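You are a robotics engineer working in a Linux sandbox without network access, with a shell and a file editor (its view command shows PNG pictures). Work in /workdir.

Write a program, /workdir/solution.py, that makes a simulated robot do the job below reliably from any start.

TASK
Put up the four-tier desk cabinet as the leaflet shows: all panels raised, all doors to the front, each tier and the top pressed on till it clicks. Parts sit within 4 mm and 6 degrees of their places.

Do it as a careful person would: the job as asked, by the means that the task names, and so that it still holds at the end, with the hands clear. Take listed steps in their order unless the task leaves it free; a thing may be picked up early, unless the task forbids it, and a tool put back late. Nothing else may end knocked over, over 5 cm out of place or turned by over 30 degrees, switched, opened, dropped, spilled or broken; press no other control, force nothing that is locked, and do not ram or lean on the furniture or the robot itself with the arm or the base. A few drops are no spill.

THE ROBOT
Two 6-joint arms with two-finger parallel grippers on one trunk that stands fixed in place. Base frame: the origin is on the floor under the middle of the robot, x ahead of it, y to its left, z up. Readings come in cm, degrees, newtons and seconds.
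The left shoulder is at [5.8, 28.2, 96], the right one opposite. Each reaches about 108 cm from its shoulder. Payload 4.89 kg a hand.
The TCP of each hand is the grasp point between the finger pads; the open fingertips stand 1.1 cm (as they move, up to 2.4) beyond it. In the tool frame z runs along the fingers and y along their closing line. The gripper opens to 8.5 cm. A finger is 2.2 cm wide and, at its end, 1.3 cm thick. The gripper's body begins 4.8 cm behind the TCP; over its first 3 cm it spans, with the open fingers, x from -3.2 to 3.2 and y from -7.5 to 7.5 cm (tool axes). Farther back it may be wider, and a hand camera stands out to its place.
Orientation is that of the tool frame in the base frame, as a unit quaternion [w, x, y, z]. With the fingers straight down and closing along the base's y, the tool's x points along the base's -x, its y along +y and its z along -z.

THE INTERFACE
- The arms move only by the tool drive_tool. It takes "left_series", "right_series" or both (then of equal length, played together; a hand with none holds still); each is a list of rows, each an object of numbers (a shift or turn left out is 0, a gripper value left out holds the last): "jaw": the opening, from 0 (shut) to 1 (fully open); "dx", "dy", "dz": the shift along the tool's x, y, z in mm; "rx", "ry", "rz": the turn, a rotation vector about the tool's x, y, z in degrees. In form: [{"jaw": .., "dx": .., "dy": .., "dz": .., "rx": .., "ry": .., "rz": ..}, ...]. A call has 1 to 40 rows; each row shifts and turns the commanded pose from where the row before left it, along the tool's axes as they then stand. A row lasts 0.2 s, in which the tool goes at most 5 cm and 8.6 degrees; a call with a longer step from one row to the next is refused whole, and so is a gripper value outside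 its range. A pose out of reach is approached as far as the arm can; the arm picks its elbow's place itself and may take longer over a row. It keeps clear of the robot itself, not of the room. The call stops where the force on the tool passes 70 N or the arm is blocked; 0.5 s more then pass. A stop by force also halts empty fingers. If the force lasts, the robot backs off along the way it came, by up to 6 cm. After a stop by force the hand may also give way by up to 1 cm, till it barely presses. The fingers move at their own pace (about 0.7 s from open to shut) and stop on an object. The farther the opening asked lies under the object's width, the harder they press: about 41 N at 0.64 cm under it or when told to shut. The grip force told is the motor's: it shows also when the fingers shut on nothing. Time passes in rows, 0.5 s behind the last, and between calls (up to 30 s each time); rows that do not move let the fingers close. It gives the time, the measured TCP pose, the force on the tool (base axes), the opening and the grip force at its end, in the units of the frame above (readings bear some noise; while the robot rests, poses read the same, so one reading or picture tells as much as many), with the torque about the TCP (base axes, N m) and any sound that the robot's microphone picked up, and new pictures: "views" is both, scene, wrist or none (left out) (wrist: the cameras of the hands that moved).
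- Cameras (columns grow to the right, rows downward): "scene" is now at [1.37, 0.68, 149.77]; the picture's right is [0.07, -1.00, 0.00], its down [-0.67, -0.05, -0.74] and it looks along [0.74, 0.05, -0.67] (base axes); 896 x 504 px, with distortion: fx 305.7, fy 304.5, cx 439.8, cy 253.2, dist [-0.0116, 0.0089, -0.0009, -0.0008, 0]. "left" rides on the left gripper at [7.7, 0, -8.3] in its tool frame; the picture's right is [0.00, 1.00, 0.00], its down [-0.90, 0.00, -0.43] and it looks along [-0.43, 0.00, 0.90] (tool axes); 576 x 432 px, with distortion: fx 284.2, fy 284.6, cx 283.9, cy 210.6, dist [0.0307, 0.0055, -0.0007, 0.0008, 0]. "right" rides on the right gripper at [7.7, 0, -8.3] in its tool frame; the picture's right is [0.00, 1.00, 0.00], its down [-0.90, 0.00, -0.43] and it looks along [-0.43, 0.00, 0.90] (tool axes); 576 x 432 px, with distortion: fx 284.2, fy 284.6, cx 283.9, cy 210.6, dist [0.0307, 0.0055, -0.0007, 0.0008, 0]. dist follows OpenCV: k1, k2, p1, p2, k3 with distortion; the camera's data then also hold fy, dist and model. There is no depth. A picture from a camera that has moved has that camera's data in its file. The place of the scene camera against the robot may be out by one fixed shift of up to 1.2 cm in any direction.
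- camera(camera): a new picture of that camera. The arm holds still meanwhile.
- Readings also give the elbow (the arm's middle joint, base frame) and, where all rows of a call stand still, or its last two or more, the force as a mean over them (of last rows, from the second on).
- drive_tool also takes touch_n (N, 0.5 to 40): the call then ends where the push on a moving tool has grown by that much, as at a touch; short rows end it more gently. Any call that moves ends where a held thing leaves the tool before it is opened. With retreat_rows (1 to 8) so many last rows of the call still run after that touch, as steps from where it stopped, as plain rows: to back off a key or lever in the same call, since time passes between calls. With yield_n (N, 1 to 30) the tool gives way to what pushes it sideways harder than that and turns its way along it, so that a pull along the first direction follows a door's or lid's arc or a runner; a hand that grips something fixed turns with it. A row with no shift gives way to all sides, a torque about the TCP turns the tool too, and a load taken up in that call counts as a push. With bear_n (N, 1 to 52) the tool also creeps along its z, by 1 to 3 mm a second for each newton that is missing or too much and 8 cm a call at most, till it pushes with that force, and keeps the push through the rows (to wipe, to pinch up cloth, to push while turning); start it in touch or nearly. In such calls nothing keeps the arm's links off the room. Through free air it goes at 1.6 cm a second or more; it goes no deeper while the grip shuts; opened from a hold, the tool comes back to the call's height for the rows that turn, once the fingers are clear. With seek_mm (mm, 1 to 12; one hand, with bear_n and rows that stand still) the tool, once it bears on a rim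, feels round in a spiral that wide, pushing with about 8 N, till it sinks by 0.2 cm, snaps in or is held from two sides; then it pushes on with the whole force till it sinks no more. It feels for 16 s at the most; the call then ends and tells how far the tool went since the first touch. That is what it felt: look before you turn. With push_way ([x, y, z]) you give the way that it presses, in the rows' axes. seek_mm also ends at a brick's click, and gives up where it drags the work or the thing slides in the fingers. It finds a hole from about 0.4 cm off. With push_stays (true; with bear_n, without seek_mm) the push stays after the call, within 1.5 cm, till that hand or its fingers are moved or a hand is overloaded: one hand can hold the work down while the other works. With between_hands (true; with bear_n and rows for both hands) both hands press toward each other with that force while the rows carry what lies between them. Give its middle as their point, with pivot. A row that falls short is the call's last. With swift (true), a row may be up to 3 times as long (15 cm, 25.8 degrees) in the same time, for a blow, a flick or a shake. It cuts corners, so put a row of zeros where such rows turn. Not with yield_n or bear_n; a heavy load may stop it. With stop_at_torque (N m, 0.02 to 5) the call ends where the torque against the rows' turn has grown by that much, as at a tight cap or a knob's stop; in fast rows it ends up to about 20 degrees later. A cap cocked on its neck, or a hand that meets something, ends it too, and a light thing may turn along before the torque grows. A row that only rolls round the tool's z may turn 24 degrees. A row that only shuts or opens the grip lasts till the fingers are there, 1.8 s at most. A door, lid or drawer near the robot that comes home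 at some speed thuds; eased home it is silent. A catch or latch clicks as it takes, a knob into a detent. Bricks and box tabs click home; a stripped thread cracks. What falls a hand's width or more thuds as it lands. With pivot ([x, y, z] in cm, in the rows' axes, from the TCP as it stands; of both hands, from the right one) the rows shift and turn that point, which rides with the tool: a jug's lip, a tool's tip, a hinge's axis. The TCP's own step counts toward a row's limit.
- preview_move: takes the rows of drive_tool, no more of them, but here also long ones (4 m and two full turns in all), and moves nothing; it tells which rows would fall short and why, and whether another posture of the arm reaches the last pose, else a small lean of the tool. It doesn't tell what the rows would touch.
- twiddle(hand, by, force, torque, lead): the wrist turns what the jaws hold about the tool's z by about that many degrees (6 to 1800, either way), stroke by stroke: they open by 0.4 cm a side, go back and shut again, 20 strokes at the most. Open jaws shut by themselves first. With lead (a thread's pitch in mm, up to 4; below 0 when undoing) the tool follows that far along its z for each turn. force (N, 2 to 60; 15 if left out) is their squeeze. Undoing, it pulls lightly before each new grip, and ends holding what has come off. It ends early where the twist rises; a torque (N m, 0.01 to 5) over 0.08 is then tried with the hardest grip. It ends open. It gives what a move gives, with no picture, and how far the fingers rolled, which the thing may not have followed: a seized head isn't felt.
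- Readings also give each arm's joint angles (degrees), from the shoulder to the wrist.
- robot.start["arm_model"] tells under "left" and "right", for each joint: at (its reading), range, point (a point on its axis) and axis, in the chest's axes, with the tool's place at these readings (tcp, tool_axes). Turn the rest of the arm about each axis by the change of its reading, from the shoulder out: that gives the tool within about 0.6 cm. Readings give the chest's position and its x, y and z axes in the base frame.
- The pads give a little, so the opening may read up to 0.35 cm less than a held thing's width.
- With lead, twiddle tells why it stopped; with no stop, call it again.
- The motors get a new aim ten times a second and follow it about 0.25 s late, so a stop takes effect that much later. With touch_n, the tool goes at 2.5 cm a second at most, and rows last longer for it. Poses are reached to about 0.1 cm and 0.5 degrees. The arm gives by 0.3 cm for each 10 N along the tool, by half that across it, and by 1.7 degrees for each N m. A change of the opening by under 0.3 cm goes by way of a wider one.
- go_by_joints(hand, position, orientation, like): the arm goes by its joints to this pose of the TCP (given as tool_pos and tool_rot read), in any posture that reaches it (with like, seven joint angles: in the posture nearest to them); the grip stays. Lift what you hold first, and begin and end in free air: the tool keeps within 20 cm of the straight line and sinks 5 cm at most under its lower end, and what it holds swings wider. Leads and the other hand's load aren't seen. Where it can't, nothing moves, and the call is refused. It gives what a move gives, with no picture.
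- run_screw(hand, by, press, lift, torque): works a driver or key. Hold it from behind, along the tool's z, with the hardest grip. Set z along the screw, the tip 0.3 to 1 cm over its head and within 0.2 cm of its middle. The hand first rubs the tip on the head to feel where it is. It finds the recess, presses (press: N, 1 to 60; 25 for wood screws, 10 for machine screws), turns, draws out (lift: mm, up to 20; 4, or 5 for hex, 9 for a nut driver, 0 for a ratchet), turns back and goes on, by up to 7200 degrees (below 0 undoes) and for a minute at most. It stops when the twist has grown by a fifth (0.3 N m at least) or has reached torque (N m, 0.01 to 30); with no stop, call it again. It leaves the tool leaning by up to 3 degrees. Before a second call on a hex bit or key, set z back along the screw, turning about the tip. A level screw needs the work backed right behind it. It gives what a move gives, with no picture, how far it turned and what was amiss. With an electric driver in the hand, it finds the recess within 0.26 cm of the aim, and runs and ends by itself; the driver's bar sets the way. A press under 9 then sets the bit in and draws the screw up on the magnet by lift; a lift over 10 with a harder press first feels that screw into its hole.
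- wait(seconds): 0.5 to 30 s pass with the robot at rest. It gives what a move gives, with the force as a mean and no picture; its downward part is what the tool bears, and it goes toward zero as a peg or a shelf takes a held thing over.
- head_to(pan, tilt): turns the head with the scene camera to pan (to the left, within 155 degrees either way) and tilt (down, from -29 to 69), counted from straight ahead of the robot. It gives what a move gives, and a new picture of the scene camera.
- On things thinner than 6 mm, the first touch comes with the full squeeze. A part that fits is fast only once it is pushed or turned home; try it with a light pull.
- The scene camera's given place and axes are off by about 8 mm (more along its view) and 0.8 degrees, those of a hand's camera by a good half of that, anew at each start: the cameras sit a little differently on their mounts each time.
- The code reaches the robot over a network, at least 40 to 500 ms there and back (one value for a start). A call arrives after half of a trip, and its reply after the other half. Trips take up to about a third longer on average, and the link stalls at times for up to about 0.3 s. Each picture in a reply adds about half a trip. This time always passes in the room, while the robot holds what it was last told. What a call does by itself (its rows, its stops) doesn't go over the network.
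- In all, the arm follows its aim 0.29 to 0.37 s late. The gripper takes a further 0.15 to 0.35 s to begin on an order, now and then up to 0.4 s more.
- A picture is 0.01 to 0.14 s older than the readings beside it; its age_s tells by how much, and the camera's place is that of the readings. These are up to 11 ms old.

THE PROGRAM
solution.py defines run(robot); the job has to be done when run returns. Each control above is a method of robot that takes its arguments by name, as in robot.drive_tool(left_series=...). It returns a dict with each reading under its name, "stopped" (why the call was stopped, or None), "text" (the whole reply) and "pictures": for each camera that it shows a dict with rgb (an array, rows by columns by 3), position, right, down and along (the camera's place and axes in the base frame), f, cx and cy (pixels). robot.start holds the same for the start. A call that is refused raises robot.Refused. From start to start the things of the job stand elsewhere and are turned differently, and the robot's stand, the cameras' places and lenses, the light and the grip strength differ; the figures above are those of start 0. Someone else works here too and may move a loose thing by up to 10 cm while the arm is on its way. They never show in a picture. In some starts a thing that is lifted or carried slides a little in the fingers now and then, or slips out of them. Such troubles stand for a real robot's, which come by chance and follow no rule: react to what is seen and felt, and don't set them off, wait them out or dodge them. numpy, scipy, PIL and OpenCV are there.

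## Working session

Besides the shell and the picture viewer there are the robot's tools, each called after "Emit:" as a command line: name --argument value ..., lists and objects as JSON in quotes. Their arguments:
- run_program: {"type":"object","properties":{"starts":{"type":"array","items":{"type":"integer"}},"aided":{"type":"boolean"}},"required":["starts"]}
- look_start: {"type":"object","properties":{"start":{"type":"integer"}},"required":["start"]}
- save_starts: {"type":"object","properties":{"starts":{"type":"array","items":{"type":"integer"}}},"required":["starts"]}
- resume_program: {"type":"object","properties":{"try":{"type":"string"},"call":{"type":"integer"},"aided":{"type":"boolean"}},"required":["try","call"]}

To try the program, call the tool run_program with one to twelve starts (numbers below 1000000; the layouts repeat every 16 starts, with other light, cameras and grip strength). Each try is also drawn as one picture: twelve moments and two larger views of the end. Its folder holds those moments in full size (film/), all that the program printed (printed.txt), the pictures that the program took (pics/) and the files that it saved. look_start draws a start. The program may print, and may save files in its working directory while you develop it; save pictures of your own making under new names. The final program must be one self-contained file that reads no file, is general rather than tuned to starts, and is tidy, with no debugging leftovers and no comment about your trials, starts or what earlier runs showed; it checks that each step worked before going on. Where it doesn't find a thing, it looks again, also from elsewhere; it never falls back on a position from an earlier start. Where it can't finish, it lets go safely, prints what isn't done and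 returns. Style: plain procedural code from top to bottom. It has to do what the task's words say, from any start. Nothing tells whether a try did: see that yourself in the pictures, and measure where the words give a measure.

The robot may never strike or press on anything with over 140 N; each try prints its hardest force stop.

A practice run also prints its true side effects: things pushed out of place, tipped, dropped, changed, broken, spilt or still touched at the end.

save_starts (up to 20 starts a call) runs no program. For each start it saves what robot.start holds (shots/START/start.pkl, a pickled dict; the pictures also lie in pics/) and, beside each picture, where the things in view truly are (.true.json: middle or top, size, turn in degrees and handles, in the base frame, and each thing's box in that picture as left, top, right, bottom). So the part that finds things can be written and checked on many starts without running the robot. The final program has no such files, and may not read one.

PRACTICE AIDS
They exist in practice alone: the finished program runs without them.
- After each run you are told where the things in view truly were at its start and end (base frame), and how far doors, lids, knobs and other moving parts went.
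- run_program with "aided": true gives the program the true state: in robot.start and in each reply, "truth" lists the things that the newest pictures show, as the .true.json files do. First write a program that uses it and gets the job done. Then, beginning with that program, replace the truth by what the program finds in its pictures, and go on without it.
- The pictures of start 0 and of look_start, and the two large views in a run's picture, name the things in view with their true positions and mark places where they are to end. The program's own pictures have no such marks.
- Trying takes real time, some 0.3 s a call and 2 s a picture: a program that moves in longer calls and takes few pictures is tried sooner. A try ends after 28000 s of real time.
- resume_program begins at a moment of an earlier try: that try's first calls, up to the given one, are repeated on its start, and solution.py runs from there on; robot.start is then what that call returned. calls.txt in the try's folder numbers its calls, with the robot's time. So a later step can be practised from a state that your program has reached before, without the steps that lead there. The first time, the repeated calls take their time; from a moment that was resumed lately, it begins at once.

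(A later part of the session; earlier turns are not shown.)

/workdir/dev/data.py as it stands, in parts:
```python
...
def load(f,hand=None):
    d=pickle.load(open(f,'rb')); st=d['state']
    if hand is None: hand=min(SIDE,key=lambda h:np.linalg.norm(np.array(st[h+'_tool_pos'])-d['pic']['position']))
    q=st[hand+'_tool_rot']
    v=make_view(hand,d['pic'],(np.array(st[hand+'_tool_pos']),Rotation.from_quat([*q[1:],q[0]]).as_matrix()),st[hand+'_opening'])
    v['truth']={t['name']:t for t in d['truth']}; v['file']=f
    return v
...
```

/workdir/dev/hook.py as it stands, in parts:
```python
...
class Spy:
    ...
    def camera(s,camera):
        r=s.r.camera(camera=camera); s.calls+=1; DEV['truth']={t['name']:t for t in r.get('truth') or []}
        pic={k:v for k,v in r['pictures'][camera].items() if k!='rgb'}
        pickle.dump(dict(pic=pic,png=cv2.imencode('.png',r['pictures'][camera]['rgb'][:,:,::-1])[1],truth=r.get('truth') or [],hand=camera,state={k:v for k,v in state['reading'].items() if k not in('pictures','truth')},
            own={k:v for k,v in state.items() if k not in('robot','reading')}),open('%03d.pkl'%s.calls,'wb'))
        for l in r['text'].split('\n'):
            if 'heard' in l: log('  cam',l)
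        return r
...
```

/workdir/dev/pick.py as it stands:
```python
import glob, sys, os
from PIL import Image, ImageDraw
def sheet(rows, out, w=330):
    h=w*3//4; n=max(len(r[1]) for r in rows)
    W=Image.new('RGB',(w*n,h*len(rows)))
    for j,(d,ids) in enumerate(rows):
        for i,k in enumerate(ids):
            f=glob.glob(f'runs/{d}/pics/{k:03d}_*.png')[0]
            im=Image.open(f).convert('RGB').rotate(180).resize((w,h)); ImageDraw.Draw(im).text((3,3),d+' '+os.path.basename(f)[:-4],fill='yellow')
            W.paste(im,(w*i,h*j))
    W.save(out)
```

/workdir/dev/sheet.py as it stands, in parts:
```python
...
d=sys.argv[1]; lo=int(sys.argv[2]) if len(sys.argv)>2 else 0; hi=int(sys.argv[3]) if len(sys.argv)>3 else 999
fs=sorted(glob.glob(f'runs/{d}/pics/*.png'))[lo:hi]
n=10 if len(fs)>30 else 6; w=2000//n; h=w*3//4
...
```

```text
truly, parts that move: green desk tier right door turns from 0 (shut) to 95 (open) degrees: -0 at the start, -0 to -0 on the way, 0 at the end; green desk tier door frame turns from 0 (shut) to 90 (open) degrees: -0 at the start, -0 to 90 on the way, 90 at the end; green desk tier left door turns from 0 (shut) to 95 (open) degrees: -0 at the start, -0 to -0 on the way, 0 at the end; green desk tier right side panel turns from 0 (shut) to 90 (open) degrees: -0 at the start, -0 to 90 on the way, 90 at the end; blue desk tier door frame turns from 0 (shut) to 90 (open) degrees: -0 at the start, -0 to 90 on the way, 90 at the end; blue desk tier left door turns from 0 (shut) to 95 (open) degrees: -0 at the start, -0 to -0 on the way, 0 at the end; blue desk tier right door turns from 0 (shut) to 95 (open) degrees: -0 at the start, -0 to -0 on the way, 0 at the end; green desk tier left side panel turns from 0 (shut) to 90 (open) degrees: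 -0 at the start, -0 to 90 on the way, 90 at the end
The cabinet is up.

start 41007: the program ran to its end; ended at 913 s after 389 calls; force stops 0; side effects: none; picture: runs/037_start41007/film.png
truly, at the start (base frame, cm): white desk tier middle [77.1, -1.1, 75.2], turned -86.0 degrees; blue desk tier middle [73.1, 23.8, 75.2], turned -85.0 degrees; green desk tier middle [70.9, -24.9, 75.2], turned -89.0 degrees; pink desk tier middle [92.6, 25.4, 75.2], turned -88.0 degrees; desk cabinet top middle [91.0, -28.2, 75.3], turned -102.0 degrees; blue desk tier door frame middle [69.0, 23.5, 75.2], turned to -0.0 degrees (shut 0.0, open 90.0); blue desk tier right door middle [69.8, 19.5, 75.3], turned to -0.0 degrees (shut 0.0, open 95.0); blue desk tier left door middle [69.1, 27.5, 75.3], turned to -0.0 degrees (shut 0.0, open 95.0); blue desk tier right side panel middle [73.7, 17.6, 75.8], turned to -0.0 degrees (shut 0.0, open 90.0); green desk tier door frame middle [66.8, -24.9, 75.2], turned to -0.0 degrees (shut 0.0, open 90.0); green desk tier left door middle [67.2, -20.9, 75.3], turned to -0.0 degrees (shut 0.0, open 95.0); green desk tier right door middle [67.3, -29.0, 75.3], turned to -0.0 degrees (shut 0.0, open 95.0); blue desk tier left side panel middle [72.6, 30.1, 75.8], turned to -0.0 degrees (shut 0.0, open 90.0); green desk tier left side panel middle [70.8, -18.6, 75.8], turned to -0.0 degrees (shut 0.0, open 90.0); green desk tier right side panel middle [71.0, -31.1, 75.8], turned to -0.0 degrees (shut 0.0, open 90.0); blue desk tier back panel middle [76.9, 24.2, 75.2], turned to -0.0 degrees (shut 0.0, open 90.0)
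truly, at the end (base frame, cm): white desk tier middle [74.5, -0.8, 75.2], turned -90.0 degrees; blue desk tier middle [74.5, -0.8, 82.8], turned -89.0 degrees; green desk tier middle [74.5, -0.8, 90.4], turned -89.0 degrees; pink desk tier middle [74.5, -0.8, 98.0], turned -89.0 degrees; pink desk tier right side panel middle [74.6, -10.3, 101.7], turned to 90.0 degrees (shut 0.0, open 90.0); pink desk tier right door middle [67.3, -4.9, 101.5], turned to 0.0 degrees (shut 0.0, open 95.0); pink desk tier left side panel middle [74.4, 8.6, 101.7], turned to 90.0 degrees (shut 0.0, open 90.0)
truly, parts that move: blue desk tier door frame turns from 0 (shut) to 90 (open) degrees: -0 at the start, -0 to 90 on the way, 90 at the end; blue desk tier right door turns from 0 (shut) to 95 (open) degrees: -0 at the start, -0 to -0 on the way, 0 at the end; blue desk tier left door turns from 0 (shut) to 95 (open) degrees: -0 at the start, -0 to -0 on the way, 0 at the end; blue desk tier right side panel turns from 0 (shut) to 90 (open) degrees: -0 at the start, -0 to 90 on the way, 90 at the end; green desk tier door frame turns from 0 (shut) to 90 (open) degrees: -0 at the start, -0 to 90 on the way, 90 at the end; green desk tier left door turns from 0 (shut) to 95 (open) degrees: -0 at the start, -0 to -0 on the way, 0 at the end; green desk tier right door turns from 0 (shut) to 95 (open) degrees: -0 at the start, -0 to -0 on the way, 0 at the end; blue desk tier left side panel turns from 0 (shut) to 90 (open) degrees: -0 at the start, -0 to 90 on the way, 90 at the end
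The cabinet is up.

start 41008: the program ran to its end; ended at 906 s after 413 calls; force stops 0; side effects: none; picture: runs/037_start41008/film.png
truly, at the start (base frame, cm): white desk tier middle [76.1, 1.2, 75.2], turned -81.0 degrees; blue desk tier middle [71.0, 25.8, 75.2], turned -88.0 degrees; green desk tier middle [73.4, -21.7, 75.2], turned -90.0 degrees; pink desk tier middle [95.2, 27.1, 75.2], turned -82.0 degrees; desk cabinet top middle [91.4, -23.5, 75.3], turned -90.0 degrees; blue desk tier left side panel middle [70.8, 32.0, 75.8], turned to -0.0 degrees (shut 0.0, open 90.0); blue desk tier left door middle [67.2, 29.7, 75.3], turned to -0.0 degrees (shut 0.0, open 95.0); blue desk tier door frame middle [66.9, 25.7, 75.2], turned to -0.0 degrees (shut 0.0, open 90.0); blue desk tier right door middle [67.5, 21.6, 75.3], turned to -0.0 degrees (shut 0.0, open 95.0); green desk tier right door middle [69.6, -25.8, 75.3], turned to -0.0 degrees (shut 0.0, open 95.0); blue desk tier back panel middle [74.9, 25.9, 75.2], turned to -0.0 degrees (shut 0.0, open 90.0); blue desk tier right side panel middle [71.3, 19.6, 75.8], turned to -0.0 degrees (shut 0.0, open 90.0); green desk tier right side panel middle [73.3, -28.0, 75.8], turned to -0.0 degrees (shut 0.0, open 90.0); green desk tier door frame middle [69.2, -21.7, 75.2], turned to -0.0 degrees (shut 0.0, open 90.0); green desk tier left door middle [69.7, -17.7, 75.3], turned to -0.0 degrees (shut 0.0, open 95.0); green desk tier back panel middle [77.2, -21.7, 75.2], turned to -0.0 degrees (shut 0.0, open 90.0)
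truly, at the end (base frame, cm): white desk tier middle [73.9, 1.0, 75.2], turned -90.0 degrees; blue desk tier middle [73.9, 1.0, 82.8], turned -90.0 degrees; green desk tier middle [73.9, 1.0, 90.4], turned -90.0 degrees; pink desk tier middle [73.9, 1.0, 98.0], turned -90.0 degrees; desk cabinet top middle [73.9, 1.0, 105.7], turned -90.0 degrees; pink desk tier left side panel middle [73.9, 10.5, 101.7], turned to 90.0 degrees (shut 0.0, open 90.0); pink desk tier left door middle [66.6, 5.0, 101.5], turned to 0.0 degrees (shut 0.0, open 95.0); pink desk tier right side panel middle [73.9, -8.5, 101.7], turned to 90.0 degrees (shut 0.0, open 90.0); green desk tier left side panel middle [73.9, 10.5, 94.1], turned to 90.0 degrees (shut 0.0, open 90.0)
truly, parts that move: blue desk tier left side panel turns from 0 (shut) to 90 (open) degrees: -0 at the start, -0 to 90 on the way, 90 at the end; blue desk tier left door turns from 0 (shut) to 95 (open) degrees: -0 at the start, -0 to -0 on the way, 0 at the end; blue desk tier door frame turns from 0 (shut) to 90 (open) degrees: -0 at the start, -0 to 90 on the way, 90 at the end; blue desk tier right door turns from 0 (shut) to 95 (open) degrees: -0 at the start, -0 to -0 on the way, 0 at the end; green desk tier right door turns from 0 (shut) to 95 (open) degrees: -0 at the start, -0 to -0 on the way, 0 at the end; blue desk tier back panel turns from 0 (shut) to 90 (open) degrees: -0 at the start, -0 to 90 on the way, 90 at the end; blue desk tier right side panel turns from 0 (shut) to 90 (open) degrees: -0 at the start, -0 to 90 on the way, 90 at the end; green desk tier right side panel turns from 0 (shut) to 90 (open) degrees: -0 at the start, -0 to 90 on the way, 90 at the end
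The cabinet is up.

start 41009: the program ran to its end; ended at 1051 s after 422 calls; force stops 0; side effects: none; picture: runs/037_start41009/film.png
truly, at the start (base frame, cm): white desk tier middle [80.3, 2.2, 75.2], turned -90.0 degrees; blue desk tier middle [75.9, 24.0, 75.2], turned -91.0 degrees; green desk tier middle [76.3, -21.0, 75.2], turned -93.0 degrees; pink desk tier middle [96.7, 24.9, 75.2], turned -91.0 degrees; desk cabinet top middle [94.4, -25.9, 75.3], turned -88.0 degrees; blue desk tier door frame middle [71.7, 24.0, 75.2], turned to -0.0 degrees (shut 0.0, open 90.0); blue desk tier left door middle [72.2, 28.1, 75.3], turned to -0.0 degrees (shut 0.0, open 95.0); blue desk tier right door middle [72.1, 20.0, 75.3], turned to -0.0 degrees (shut 0.0, open 95.0); green desk tier right door middle [72.4, -24.8, 75.3], turned to -0.0 degrees (shut 0.0, open 95.0); green desk tier door frame middle [72.2, -20.7, 75.2], turned to -0.0 degrees (shut 0.0, open 90.0); blue desk tier left side panel middle [76.0, 30.2, 75.8], turned to -0.0 degrees (shut 0.0, open 90.0); green desk tier right side panel middle [75.9, -27.2, 75.8], turned to -0.0 degrees (shut 0.0, open 90.0); green desk tier left door middle [72.8, -16.7, 75.3], turned to -0.0 degrees (shut 0.0, open 95.0); blue desk tier right side panel middle [75.7, 17.7, 75.8], turned to -0.0 degrees (shut 0.0, open 90.0); green desk tier left side panel middle [76.6, -14.7, 75.8], turned to -0.0 degrees (shut 0.0, open 90.0); blue desk tier back panel middle [79.7, 23.9, 75.2], turned to -0.0 degrees (shut 0.0, open 90.0)
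truly, at the end (base frame, cm): white desk tier middle [78.3, 2.0, 75.2], turned -90.0 degrees; blue desk tier middle [78.3, 2.0, 82.8], turned -91.0 degrees; green desk tier middle [78.3, 2.0, 90.4], turned -91.0 degrees; pink desk tier middle [78.3, 2.0, 98.0], turned -91.0 degrees; pink desk tier left side panel middle [78.4, 11.5, 101.7], turned to 90.0 degrees (shut 0.0, open 90.0)
truly, parts that move: blue desk tier door frame turns from 0 (shut) to 90 (open) degrees: -0 at the start, -0 to 90 on the way, 90 at the end; blue desk tier left door turns from 0 (shut) to 95 (open) degrees: -0 at the start, -0 to -0 on the way, 0 at the end; blue desk tier right door turns from 0 (shut) to 95 (open) degrees: -0 at the start, -0 to -0 on the way, 0 at the end; green desk tier right door turns from 0 (shut) to 95 (open) degrees: -0 at the start, -0 to -0 on the way, 0 at the end; green desk tier door frame turns from 0 (shut) to 90 (open) degrees: -0 at the start, -0 to 90 on the way, 90 at the end; blue desk tier left side panel turns from 0 (shut) to 90 (open) degrees: -0 at the start, -0 to 90 on the way, 90 at the end; green desk tier right side panel turns from 0 (shut) to 90 (open) degrees: -0 at the start, -0 to 90 on the way, 90 at the end; green desk tier left door turns from 0 (shut) to 95 (open) degrees: -0 at the start, -0 to -0 on the way, 0 at the end
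The cabinet is up.

start 41010: the program ran to its end; ended at 877 s after 383 calls; force stops 0; side effects: none; picture: runs/037_start41010/film.png
truly, at the start (base frame, cm): white desk tier middle [80.6, 3.8, 75.2], turned -94.0 degrees; blue desk tier middle [77.0, 28.5, 75.2], turned -98.0 degrees; green desk tier middle [77.8, -18.5, 75.2], turned -90.0 degrees; pink desk tier middle [100.5, 23.6, 75.2], turned -97.0 degrees; desk cabinet top middle [98.4, -21.1, 75.3], turned -7.0 degrees; blue desk tier door frame middle [72.9, 29.1, 75.2], turned to -0.0 degrees (shut 0.0, open 90.0); blue desk tier right door middle [72.7, 25.0, 75.3], turned to -0.0 degrees (shut 0.0, open 95.0); blue desk tier left door middle [73.9, 33.0, 75.3], turned to -0.0 degrees (shut 0.0, open 95.0); blue desk tier right side panel middle [76.1, 22.3, 75.8], turned to -0.0 degrees (shut 0.0, open 90.0); blue desk tier left side panel middle [77.9, 34.7, 75.8], turned to -0.0 degrees (shut 0.0, open 90.0); blue desk tier back panel middle [80.8, 27.9, 75.2], turned to -0.0 degrees (shut 0.0, open 90.0); green desk tier right door middle [74.1, -22.5, 75.3], turned to -0.0 degrees (shut 0.0, open 95.0); green desk tier door frame middle [73.7, -18.5, 75.2], turned to -0.0 degrees (shut 0.0, open 90.0); green desk tier right side panel middle [77.8, -24.7, 75.8], turned to -0.0 degrees (shut 0.0, open 90.0); green desk tier left door middle [74.1, -14.5, 75.3], turned to -0.0 degrees (shut 0.0, open 95.0); green desk tier left side panel middle [77.8, -12.3, 75.8], turned to -0.0 degrees (shut 0.0, open 90.0)
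truly, at the end (base frame, cm): white desk tier middle [78.4, 3.8, 75.2], turned -90.0 degrees; blue desk tier middle [78.4, 3.8, 82.8], turned -90.0 degrees; green desk tier middle [78.4, 3.8, 90.4], turned -90.0 degrees; pink desk tier middle [78.4, 3.8, 98.0], turned -90.0 degrees; desk cabinet top middle [78.4, 3.8, 105.7], turned 90.0 degrees; pink desk tier left side panel middle [78.3, 13.3, 101.7], turned to 90.0 degrees (shut 0.0, open 90.0); pink desk tier left door middle [71.1, 7.8, 101.5], turned to 0.0 degrees (shut 0.0, open 95.0); green desk tier left side panel middle [78.4, 13.3, 94.1], turned to 90.0 degrees (shut 0.0, open 90.0)
truly, parts that move: blue desk tier door frame turns from 0 (shut) to 90 (open) degrees: -0 at the start, -0 to 90 on the way, 90 at the end; blue desk tier right door turns from 0 (shut) to 95 (open) degrees: -0 at the start, -0 to -0 on the way, 0 at the end; blue desk tier left door turns from 0 (shut) to 95 (open) degrees: -0 at the start, -0 to -0 on the way, 0 at the end; blue desk tier right side panel turns from 0 (shut) to 90 (open) degrees: -0 at the start, -0 to 90 on the way, 90 at the end; blue desk tier left side panel turns from 0 (shut) to 90 (open) degrees: -0 at the start, -0 to 90 on the way, 90 at the end; blue desk tier back panel turns from 0 (shut) to 90 (open) degrees: -0 at the start, -0 to 90 on the way, 90 at the end; green desk tier right door turns from 0 (shut) to 95 (open) degrees: -0 at the start, -0 to -0 on the way, 0 at the end; green desk tier door frame turns from 0 (shut) to 90 (open) degrees: -0 at the start, -0 to 90 on the way, 90 at the end
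The cabinet is up.

start 41011: the program ran to its end; ended at 813 s after 383 calls; force stops 0; side effects: none; picture: runs/037_start41011/film.png
truly, at the start (base frame, cm): white desk tier middle [81.8, -4.5, 75.2], turned -90.0 degrees; blue desk tier middle [77.6, 17.4, 75.2], turned -90.0 degrees; green desk tier middle [77.7, -28.3, 75.2], turned -85.0 degrees; pink desk tier middle [96.0, 23.2, 75.2], turned -87.0 degrees; desk cabinet top middle [97.5, -32.1, 75.3], turned -100.0 degrees; blue desk tier left door middle [73.9, 21.4, 75.3], turned to -0.0 degrees (shut 0.0, open 95.0); blue desk tier door frame middle [73.5, 17.3, 75.2], turned to -0.0 degrees (shut 0.0, open 90.0); blue desk tier left side panel middle [77.6, 23.6, 75.8], turned to -0.0 degrees (shut 0.0, open 90.0); blue desk tier right door middle [74.0, 13.3, 75.3], turned to -0.0 degrees (shut 0.0, open 95.0); green desk tier door frame middle [73.6, -28.7, 75.2], turned to -0.0 degrees (shut 0.0, open 90.0); green desk tier left door middle [73.7, -24.6, 75.3], turned to -0.0 degrees (shut 0.0, open 95.0); green desk tier right door middle [74.4, -32.7, 75.3], turned to -0.0 degrees (shut 0.0, open 95.0); blue desk tier right side panel middle [77.7, 11.1, 75.8], turned to -0.0 degrees (shut 0.0, open 90.0); blue desk tier back panel middle [81.5, 17.4, 75.2], turned to -0.0 degrees (shut 0.0, open 90.0); green desk tier left side panel middle [77.2, -22.1, 75.8], turned to -0.0 degrees (shut 0.0, open 90.0); green desk tier right side panel middle [78.2, -34.6, 75.8], turned to -0.0 degrees (shut 0.0, open 90.0)
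truly, at the end (base frame, cm): white desk tier middle [78.9, -4.8, 75.2], turned -90.0 degrees; blue desk tier middle [78.9, -4.8, 82.8], turned -90.0 degrees; green desk tier middle [78.9, -4.8, 90.4], turned -90.0 degrees; pink desk tier middle [78.9, -4.8, 98.0], turned -90.0 degrees; desk cabinet top middle [78.9, -4.8, 105.7], turned -89.0 degrees; pink desk tier right side panel middle [78.9, -14.2, 101.7], turned to 90.0 degrees (shut 0.0, open 90.0); pink desk tier right door middle [71.7, -8.8, 101.5], turned to 0.0 degrees (shut 0.0, open 95.0); green desk tier right side panel middle [78.9, -14.2, 94.1], turned to 90.0 degrees (shut 0.0, open 90.0); green desk tier right door middle [71.7, -8.8, 93.9], turned to 0.0 degrees (shut 0.0, open 95.0)
truly, parts that move: blue desk tier left door turns from 0 (shut) to 95 (open) degrees: -0 at the start, -0 to -0 on the way, 0 at the end; blue desk tier door frame turns from 0 (shut) to 90 (open) degrees: -0 at the start, -0 to 90 on the way, 90 at the end; blue desk tier left side panel turns from 0 (shut) to 90 (open) degrees: -0 at the start, -0 to 90 on the way, 90 at the end; blue desk tier right door turns from 0 (shut) to 95 (open) degrees: -0 at the start, -0 to -0 on the way, 0 at the end; green desk tier door frame turns from 0 (shut) to 90 (open) degrees: -0 at the start, -0 to 90 on the way, 90 at the end; green desk tier left door turns from 0 (shut) to 95 (open) degrees: -0 at the start, -0 to 0.1 on the way, 0 at the end; green desk tier right door turns from 0 (shut) to 95 (open) degrees: -0 at the start, -0 to -0 on the way, 0 at the end; blue desk tier right side panel turns from 0 (shut) to 90 (open) degrees: -0 at the start, -0 to 90 on the way, 90 at the end
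The cabinet is up.
```

```bash
cd /workdir; python - <<'E'
import glob, json, os
from PIL import Image, ImageDraw
ims=[]
for d in sorted(glob.glob('runs/037_*')):
    fs=sorted(glob.glob(f'{d}/pics/*.png'))
    im=Image.open(fs[-1]).convert('RGB').crop((100,0,480,320)).rotate(180).resize((300,253)); ImageDraw.Draw(im).text((5,5),d[9:],fill='yellow'); ims.append(im)
    calls=[l.split() for l in open(f'{d}/calls.txt')]
    cams=[int(c[0]) for c in calls if c[3]=='camera']; fs=fs[3:]
    z=[round(json.load(open(f[:-3]+'json'))['position'][2]) for f in fs]
    ev=[]
    for i in range(10,len(z)-1):
        k=[j for j in (1,2,3) if z[i-j]<90]
        n=cams[i]-cams[i-1]-1
        if k and z[i]>=114 and z[i+1]<z[i]-9 and 3<=n<=6:
            t=[float(calls[c-1][1]) for c in range(cams[i-1],cams[i]+1)]
            ev.append((os.path.basename(fs[i])[:5],'inhand',k[0],[round(b-a,1) for a,b in zip(t,t[1:-1])]))
    print(d[9:],len(fs)+3,ev)
W=Image.new('RGB',(1800,506))
for i,im in enumerate(ims): W.paste(im,(300*(i%6),253*(i//6)))
W.save('pics/m1.png')
E
cmp solution.py runs/037_start41011/solution.py && echo same
```

```text
start41000 60 []
start41001 60 []
start41002 71 [('396_l', 'inhand', 2, [2.2, 1.3, 1.1, 2.1]), ('439_r', 'inhand', 1, [2.4, 1.5, 1.1, 3.3])]
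start41004 61 [('401_l', 'inhand', 3, [3.9, 1.5, 1.3, 2.1])]
start41005 63 [('417_r', 'inhand', 1, [2.6, 1.5, 1.1, 3.4])]
start41006 65 [('424_r', 'inhand', 2, [3.2, 5.3, 1.7, 1.5, 2.4])]
start41007 59 []
start41008 70 [('214_l', 'inhand', 1, [3.5, 1.6, 1.2, 1.7]), ('437_r', 'inhand', 1, [2.8, 1.4, 1.2, 3.5])]
start41009 71 [('222_l', 'inhand', 3, [4.0, 2.0, 1.6, 2.2])]
start41010 61 [('424_r', 'inhand', 3, [3.3, 1.4, 1.3, 3.5])]
start41011 59 []
start70013 58 []
same
```

View /workdir/pics/m1.png

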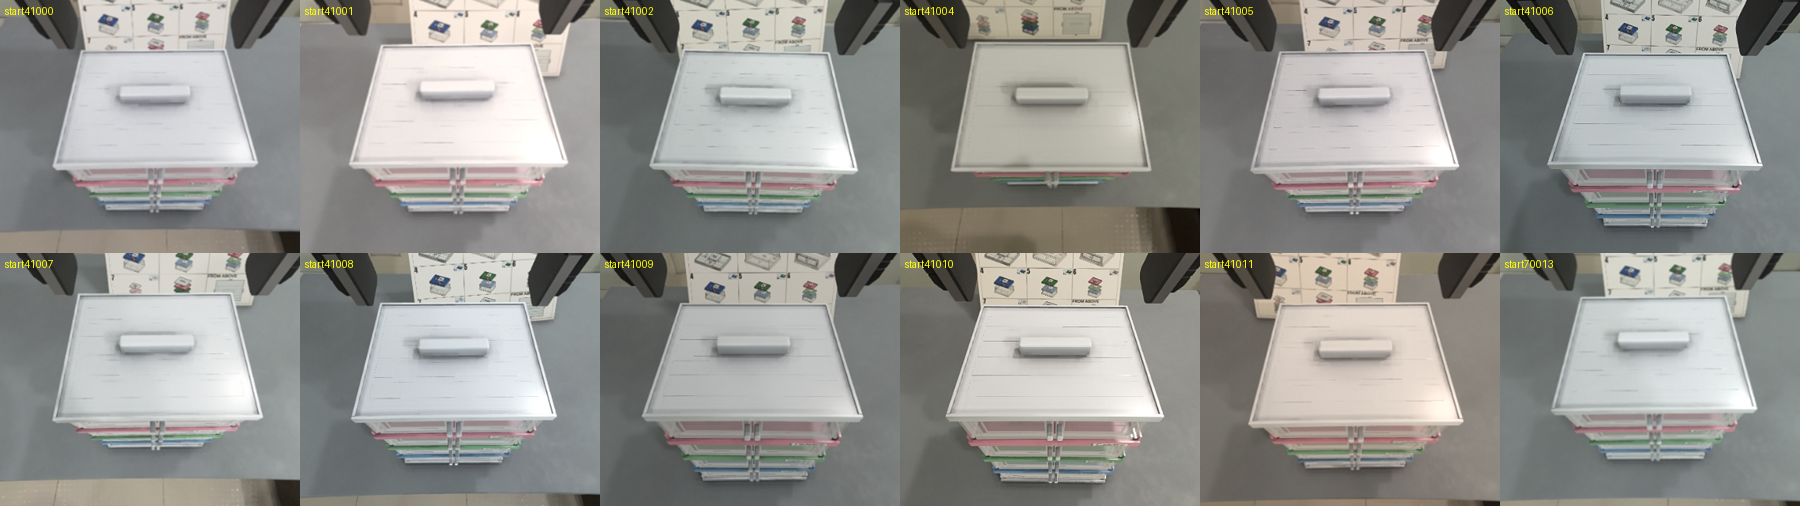

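```bash
cd /workdir; python - <<'E'
import glob, json, os
exec(open('dev/pick.py').read())
rows=[]
for s,k,a,b in ((41002,396,2,3),(41002,439,2,3),(41005,417,2,3),(41008,214,2,3),(41008,437,2,3),(41009,222,2,3)):
    d=f'037_start{s}'; ids=[int(os.path.basename(f)[:3]) for f in sorted(glob.glob(f'runs/{d}/pics/*.png'))]
    i=ids.index(k); rows.append((d,ids[i-a:i+b]))
sheet(rows,'pics/m1.png',280)
for s in (41009,41000,41001):
    print(s,' '.join('%s:%d'%(os.path.basename(f)[:5],round(json.load(open(f))['position'][2])) for f in sorted(glob.glob(f'runs/037_start{s}/pics/*.json'))[9:]))
E
```

```text
41009 029_r:102 031_r:99 034_r:99 044_r:99 047_r:99 057_r:99 074_r:99 090_r:99 106_r:99 121_r:99 124_r:99 133_r:99 137_l:99 145_l:99 160_l:99 175_l:99 189_l:99 203_l:99 205_l:99 208_l:99 212_l:87 214_l:98 216_l:98 222_l:122 224_l:107 232_r:99 247_r:99 261_r:99 276_r:99 290_r:99 292_r:107 294_r:99 299_r:86 301_r:106 303_r:106 315_l:98 324_l:99 337_l:99 351_l:99 365_l:99 380_l:99 382_l:114 384_l:99 389_l:87 391_l:113 393_l:113 405_r:121 407_r:99 411_r:88 413_r:123 416_r:123 438_r:115 441_r:99 443_r:121 445_r:99 452_r:121 454_r:99 456_r:99 460_r:83 463_r:117 465_r:118 471_r:126
41000 029_r:102 031_r:99 034_r:99 045_r:99 048_r:99 059_r:99 076_r:99 093_r:99 108_r:99 118_r:99 133_r:99 136_r:99 146_r:99 149_l:99 159_l:99 175_l:99 190_l:99 204_l:99 219_l:99 221_l:99 223_l:99 228_l:86 230_l:98 232_l:98 246_r:99 261_r:99 275_r:99 290_r:99 305_r:99 307_r:107 310_r:99 315_r:86 317_r:105 319_r:106 331_l:98 340_l:99 354_l:99 368_l:99 382_l:99 396_l:99 398_l:115 401_l:99 405_l:86 407_l:113 409_l:113 420_r:122 423_r:99 427_r:79 429_r:114 431_r:114 437_r:127
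41001 029_r:102 031_r:99 034_r:99 044_r:99 047_r:99 058_r:99 076_r:99 092_r:99 107_r:99 118_r:99 133_r:99 135_r:99 145_r:99 149_l:99 159_l:99 174_l:99 189_l:99 203_l:99 217_l:99 219_l:99 222_l:99 226_l:86 228_l:98 230_l:98 242_r:99 256_r:99 270_r:99 284_r:99 299_r:99 301_r:107 304_r:99 309_r:86 311_r:106 313_r:106 326_l:99 335_l:99 349_l:99 363_l:99 377_l:99 390_l:99 392_l:114 394_l:99 400_l:87 402_l:113 404_l:113 416_r:121 419_r:99 423_r:87 425_r:122 427_r:122 434_r:127
```

View /workdir/pics/m1.png

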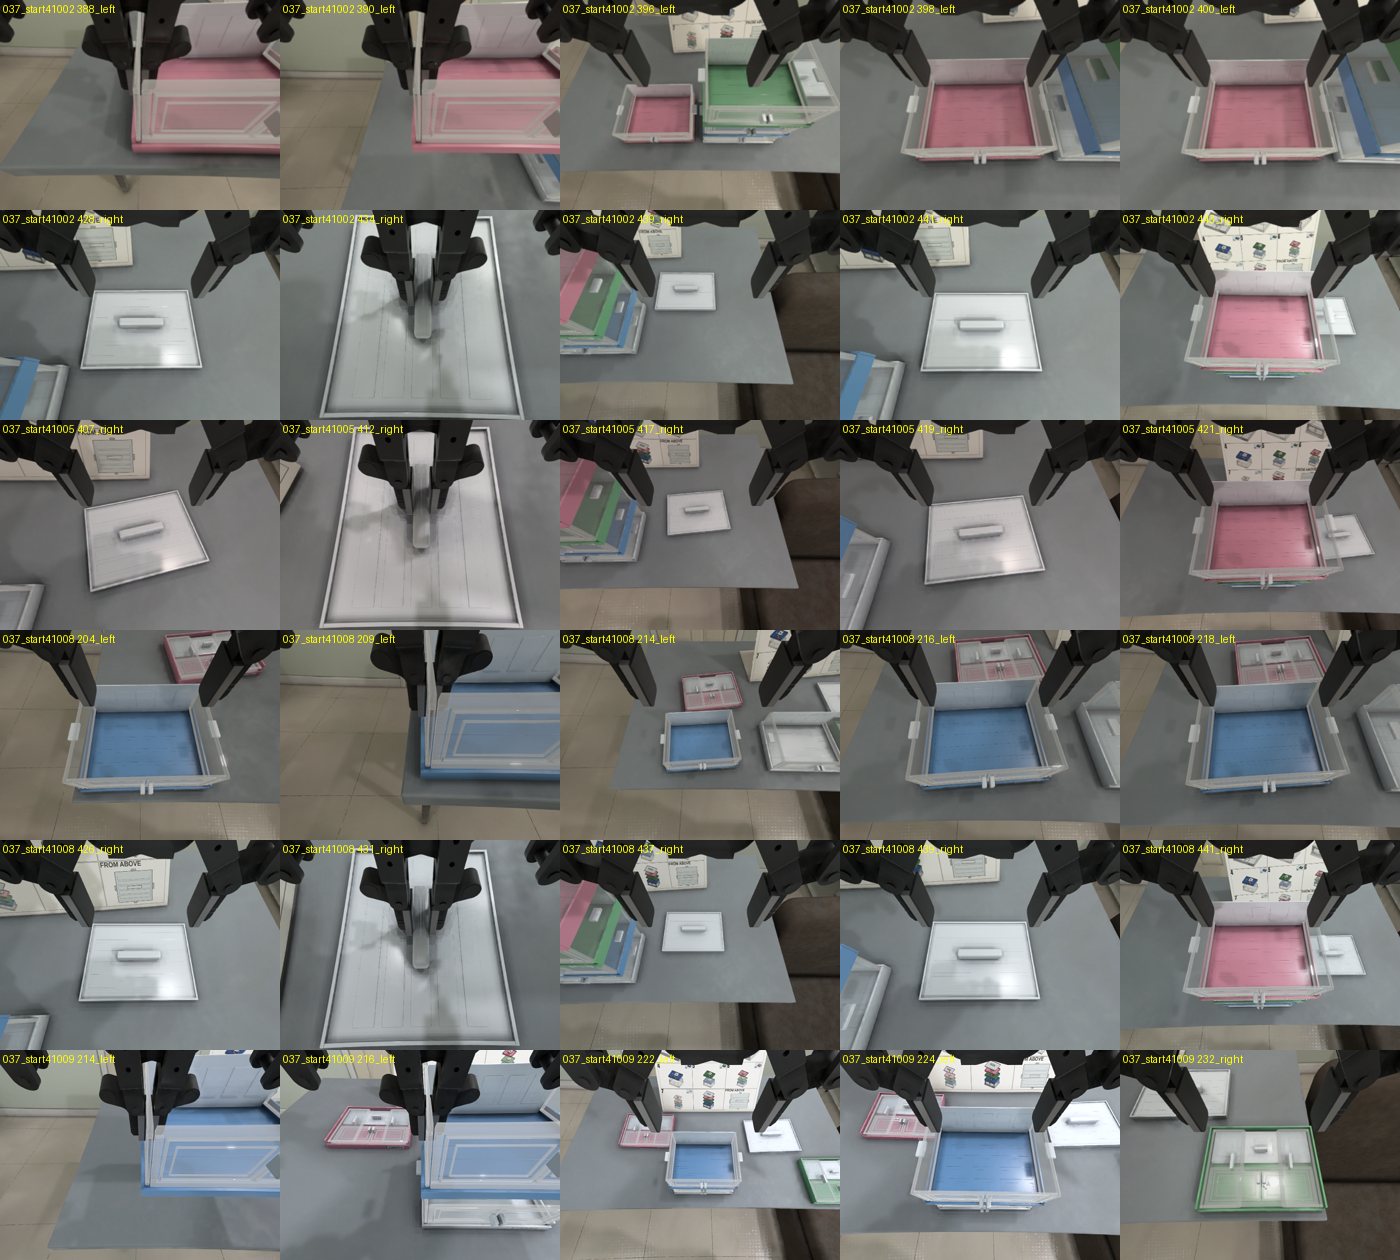

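```bash
cd /workdir; python - <<'E'
exec(open('dev/pick.py').read())
sheet([('037_start41009',[405,407,411,413,416]),('037_start41009',[438,445,456,460,465])],'pics/m1.png',380)
import glob
calls=[l.split() for l in open('runs/037_start41009/calls.txt')]
t=[float(c[1]) for c in calls]
print(' '.join('%s%s:%.1f'%(c[0],c[3][0],b-a) for c,a,b in list(zip(calls[1:],t,t[1:]))[358:]))
E
```

```text
360c:0.6 361d:3.9 362d:2.9 363d:1.7 364c:0.6 365d:5.0 366c:0.4 367d:3.2 368c:0.6 369d:2.7 370d:2.5 371d:1.3 372d:1.2 373d:2.6 374d:1.2 375d:1.5 376d:2.6 377d:1.3 378d:1.2 379d:2.8 380d:1.3 381d:1.5 382d:2.7 383d:1.2 384d:3.4 385d:2.9 386d:4.8 387d:1.9 388d:1.4 389d:3.7 390c:0.5 391d:2.4 392c:0.4 393d:4.9 394c:0.5 395d:7.5 396c:0.4 397d:4.1 398d:2.8 399d:1.6 400d:1.7 401d:1.3 402d:5.9 403c:0.4 404d:7.4 405c:0.4 406d:2.9 407c:0.4 408d:4.0 409d:2.6 410d:1.8 411c:0.4 412d:4.4 413c:0.5 414d:3.1 415c:0.3 416d:2.7 417d:3.1 418d:1.8 419d:1.5 420d:3.8 421c:0.5 422d:3.7
```

View /workdir/pics/m1.png

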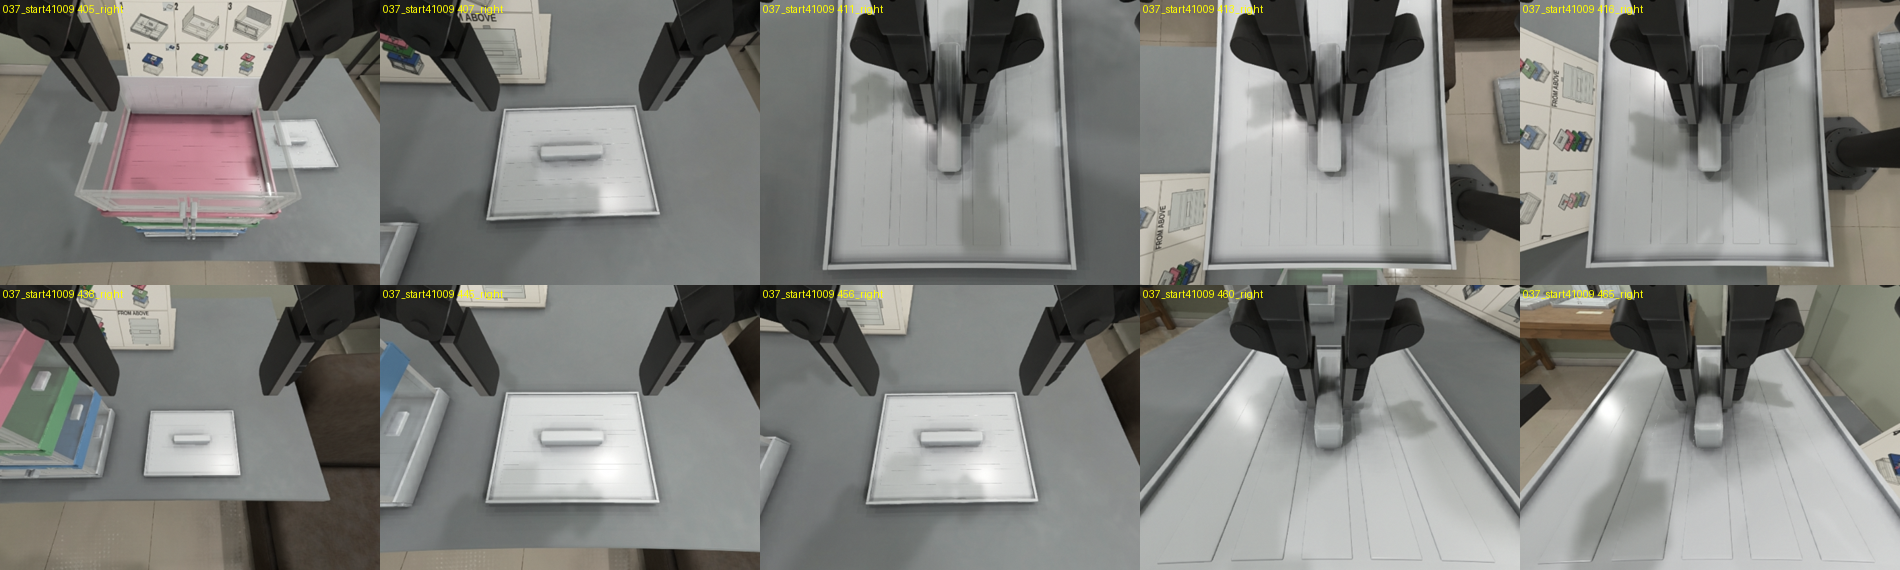

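```bash
cd /workdir
cat > solution.py <<'E'
def run(robot):
    print(robot.start['stopped'])
    for k in ('right_tool_pos', 'right_tool_rot', 'right_wrist_force', 'right_opening'):
        print(k, robot.start[k])
    r = robot.camera(camera='right')
    for t in r.get('truth') or []:
        if t['name'] in ('desk cabinet top', 'pink desk tier'):
            print(t)
E
```

```text
(no output)
```

Emit:
resume_program --try "037_start41009" --call 370 --aided true

```text
start 41009: the program ran to its end; ended at 920 s after 1 calls; force stops 0; side effects: desk lid is still touched; picture: runs/038_start41009/film.png
truly, at the start (base frame, cm): white desk tier middle [80.3, 2.2, 75.2], turned -90.0 degrees; blue desk tier middle [75.9, 24.0, 75.2], turned -91.0 degrees; green desk tier middle [76.3, -21.0, 75.2], turned -93.0 degrees; pink desk tier middle [96.7, 24.9, 75.2], turned -91.0 degrees; desk cabinet top middle [94.4, -25.9, 75.3], turned -88.0 degrees; blue desk tier door frame middle [71.7, 24.0, 75.2], turned to -0.0 degrees (shut 0.0, open 90.0); blue desk tier left door middle [72.2, 28.1, 75.3], turned to -0.0 degrees (shut 0.0, open 95.0); blue desk tier right door middle [72.1, 20.0, 75.3], turned to -0.0 degrees (shut 0.0, open 95.0); green desk tier right door middle [72.4, -24.8, 75.3], turned to -0.0 degrees (shut 0.0, open 95.0); green desk tier door frame middle [72.2, -20.7, 75.2], turned to -0.0 degrees (shut 0.0, open 90.0); blue desk tier left side panel middle [76.0, 30.2, 75.8], turned to -0.0 degrees (shut 0.0, open 90.0); green desk tier right side panel middle [75.9, -27.2, 75.8], turned to -0.0 degrees (shut 0.0, open 90.0); green desk tier left door middle [72.8, -16.7, 75.3], turned to -0.0 degrees (shut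 0.0, open 95.0); blue desk tier right side panel middle [75.7, 17.7, 75.8], turned to -0.0 degrees (shut 0.0, open 90.0); green desk tier left side panel middle [76.6, -14.7, 75.8], turned to -0.0 degrees (shut 0.0, open 90.0); blue desk tier back panel middle [79.7, 23.9, 75.2], turned to -0.0 degrees (shut 0.0, open 90.0)
truly, at the end (base frame, cm): white desk tier middle [78.2, 2.2, 75.2], turned -90.0 degrees; blue desk tier middle [78.2, 2.2, 82.8], turned -91.0 degrees; green desk tier middle [78.2, 2.2, 90.4], turned -91.0 degrees; pink desk tier middle [78.2, 2.2, 98.0], turned -91.0 degrees; desk cabinet top middle [78.4, 2.0, 105.9], turned -91.0 degrees; pink desk tier back panel middle [85.5, 2.1, 101.4], turned to 90.0 degrees (shut 0.0, open 90.0); pink desk tier door frame middle [71.0, 2.2, 101.1], turned to 90.0 degrees (shut 0.0, open 90.0); pink desk tier right door middle [70.9, -1.8, 101.5], turned to 0.0 degrees (shut 0.0, open 95.0); pink desk tier right side panel middle [78.1, -7.3, 101.7], turned to 90.0 degrees (shut 0.0, open 90.0); pink desk tier left door middle [71.0, 6.3, 101.5], turned to 0.0 degrees (shut 0.0, open 95.0); pink desk tier left side panel middle [78.3, 11.6, 101.7], turned to 90.0 degrees (shut 0.0, open 90.0); green desk tier back panel middle [85.5, 2.1, 93.8], turned to 90.0 degrees (shut 0.0, open 90.0); green desk tier door frame middle [71.0, 2.2, 93.5], turned to 90.0 degrees (shut 0.0, open 90.0); green desk tier left door middle [71.0, 6.3, 93.9], turned to 0.0 degrees (shut 0.0, open 95.0); green desk tier left side panel middle [78.3, 11.6, 94.1], turned to 90.0 degrees (shut 0.0, open 90.0); blue desk tier back panel middle [85.5, 2.1, 86.2], turned to 90.0 degrees (shut 0.0, open 90.0)
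truly, parts that move: blue desk tier door frame turns from 0 (shut) to 90 (open) degrees: -0 at the start, -0 to 90 on the way, 90 at the end; blue desk tier left door turns from 0 (shut) to 95 (open) degrees: -0 at the start, -0 to -0 on the way, 0 at the end; blue desk tier right door turns from 0 (shut) to 95 (open) degrees: -0 at the start, -0 to -0 on the way, 0 at the end; green desk tier right door turns from 0 (shut) to 95 (open) degrees: -0 at the start, -0 to -0 on the way, 0 at the end; green desk tier door frame turns from 0 (shut) to 90 (open) degrees: -0 at the start, -0 to 90 on the way, 90 at the end; blue desk tier left side panel turns from 0 (shut) to 90 (open) degrees: -0 at the start, -0 to 90 on the way, 90 at the end; green desk tier right side panel turns from 0 (shut) to 90 (open) degrees: -0 at the start, -0 to 90 on the way, 90 at the end; green desk tier left door turns from 0 (shut) to 95 (open) degrees: -0 at the start, -0 to -0 on the way, 0 at the end
stopped in row 4 (right hand): the force on the tool changed by as much as was asked; the commanded pose now lies on the row's line, as far along as the tool got
right_tool_pos [78.35, 1.4, 109.39]
right_tool_rot [-0.121, 0.699, 0.693, 0.131]
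right_wrist_force [-0.5, 0.0, 0.1]
right_opening 1.42
{'name': 'pink desk tier', 'centre': [78.2, 2.2, 98.0], 'size': [20.0, 15.6, 2.4], 'yaw': -91.0, 'tilt': 0, 'foot_top_z': [96.8, 99.2]}
{'name': 'desk cabinet top', 'centre': [78.4, 2.0, 105.9], 'size': [20.0, 15.6, 2.7], 'yaw': -91.0, 'tilt': 1, 'foot_top_z': [104.5, 107.4]}
```

```bash
cd /workdir; cp dev/solution_final.py solution.py; cmp solution.py runs/037_start41011/solution.py && echo restored; for k in 411 416 465 471; do cut -c1-140 runs/037_start41009/pics/${k}_right.json; echo; done
```

```text
restored
{"position": [94.11, -22.25, 88.3], "right": [0.9993, 0.0353, 0.0032], "down": [0.0349, -0.9952, 0.0913], "along": [0.0065, -0.0911, -0.9958

{"position": [78.42, 5.54, 122.77], "right": [0.9999, -0.0159, 0.0065], "down": [-0.0164, -0.9955, 0.0934], "along": [0.005, -0.0936, -0.995

{"position": [78.13, -8.81, 117.57], "right": [-0.9999, 0.0132, -0.0044], "down": [0.006, 0.6968, 0.7172], "along": [0.0125, 0.7171, -0.6968

{"position": [62.1, 2.04, 126.1], "right": [0.0051, 1.0, 0.0035], "down": [0.7607, -0.0061, 0.6492], "along": [0.6492, -0.0008, -0.7607], "f
```

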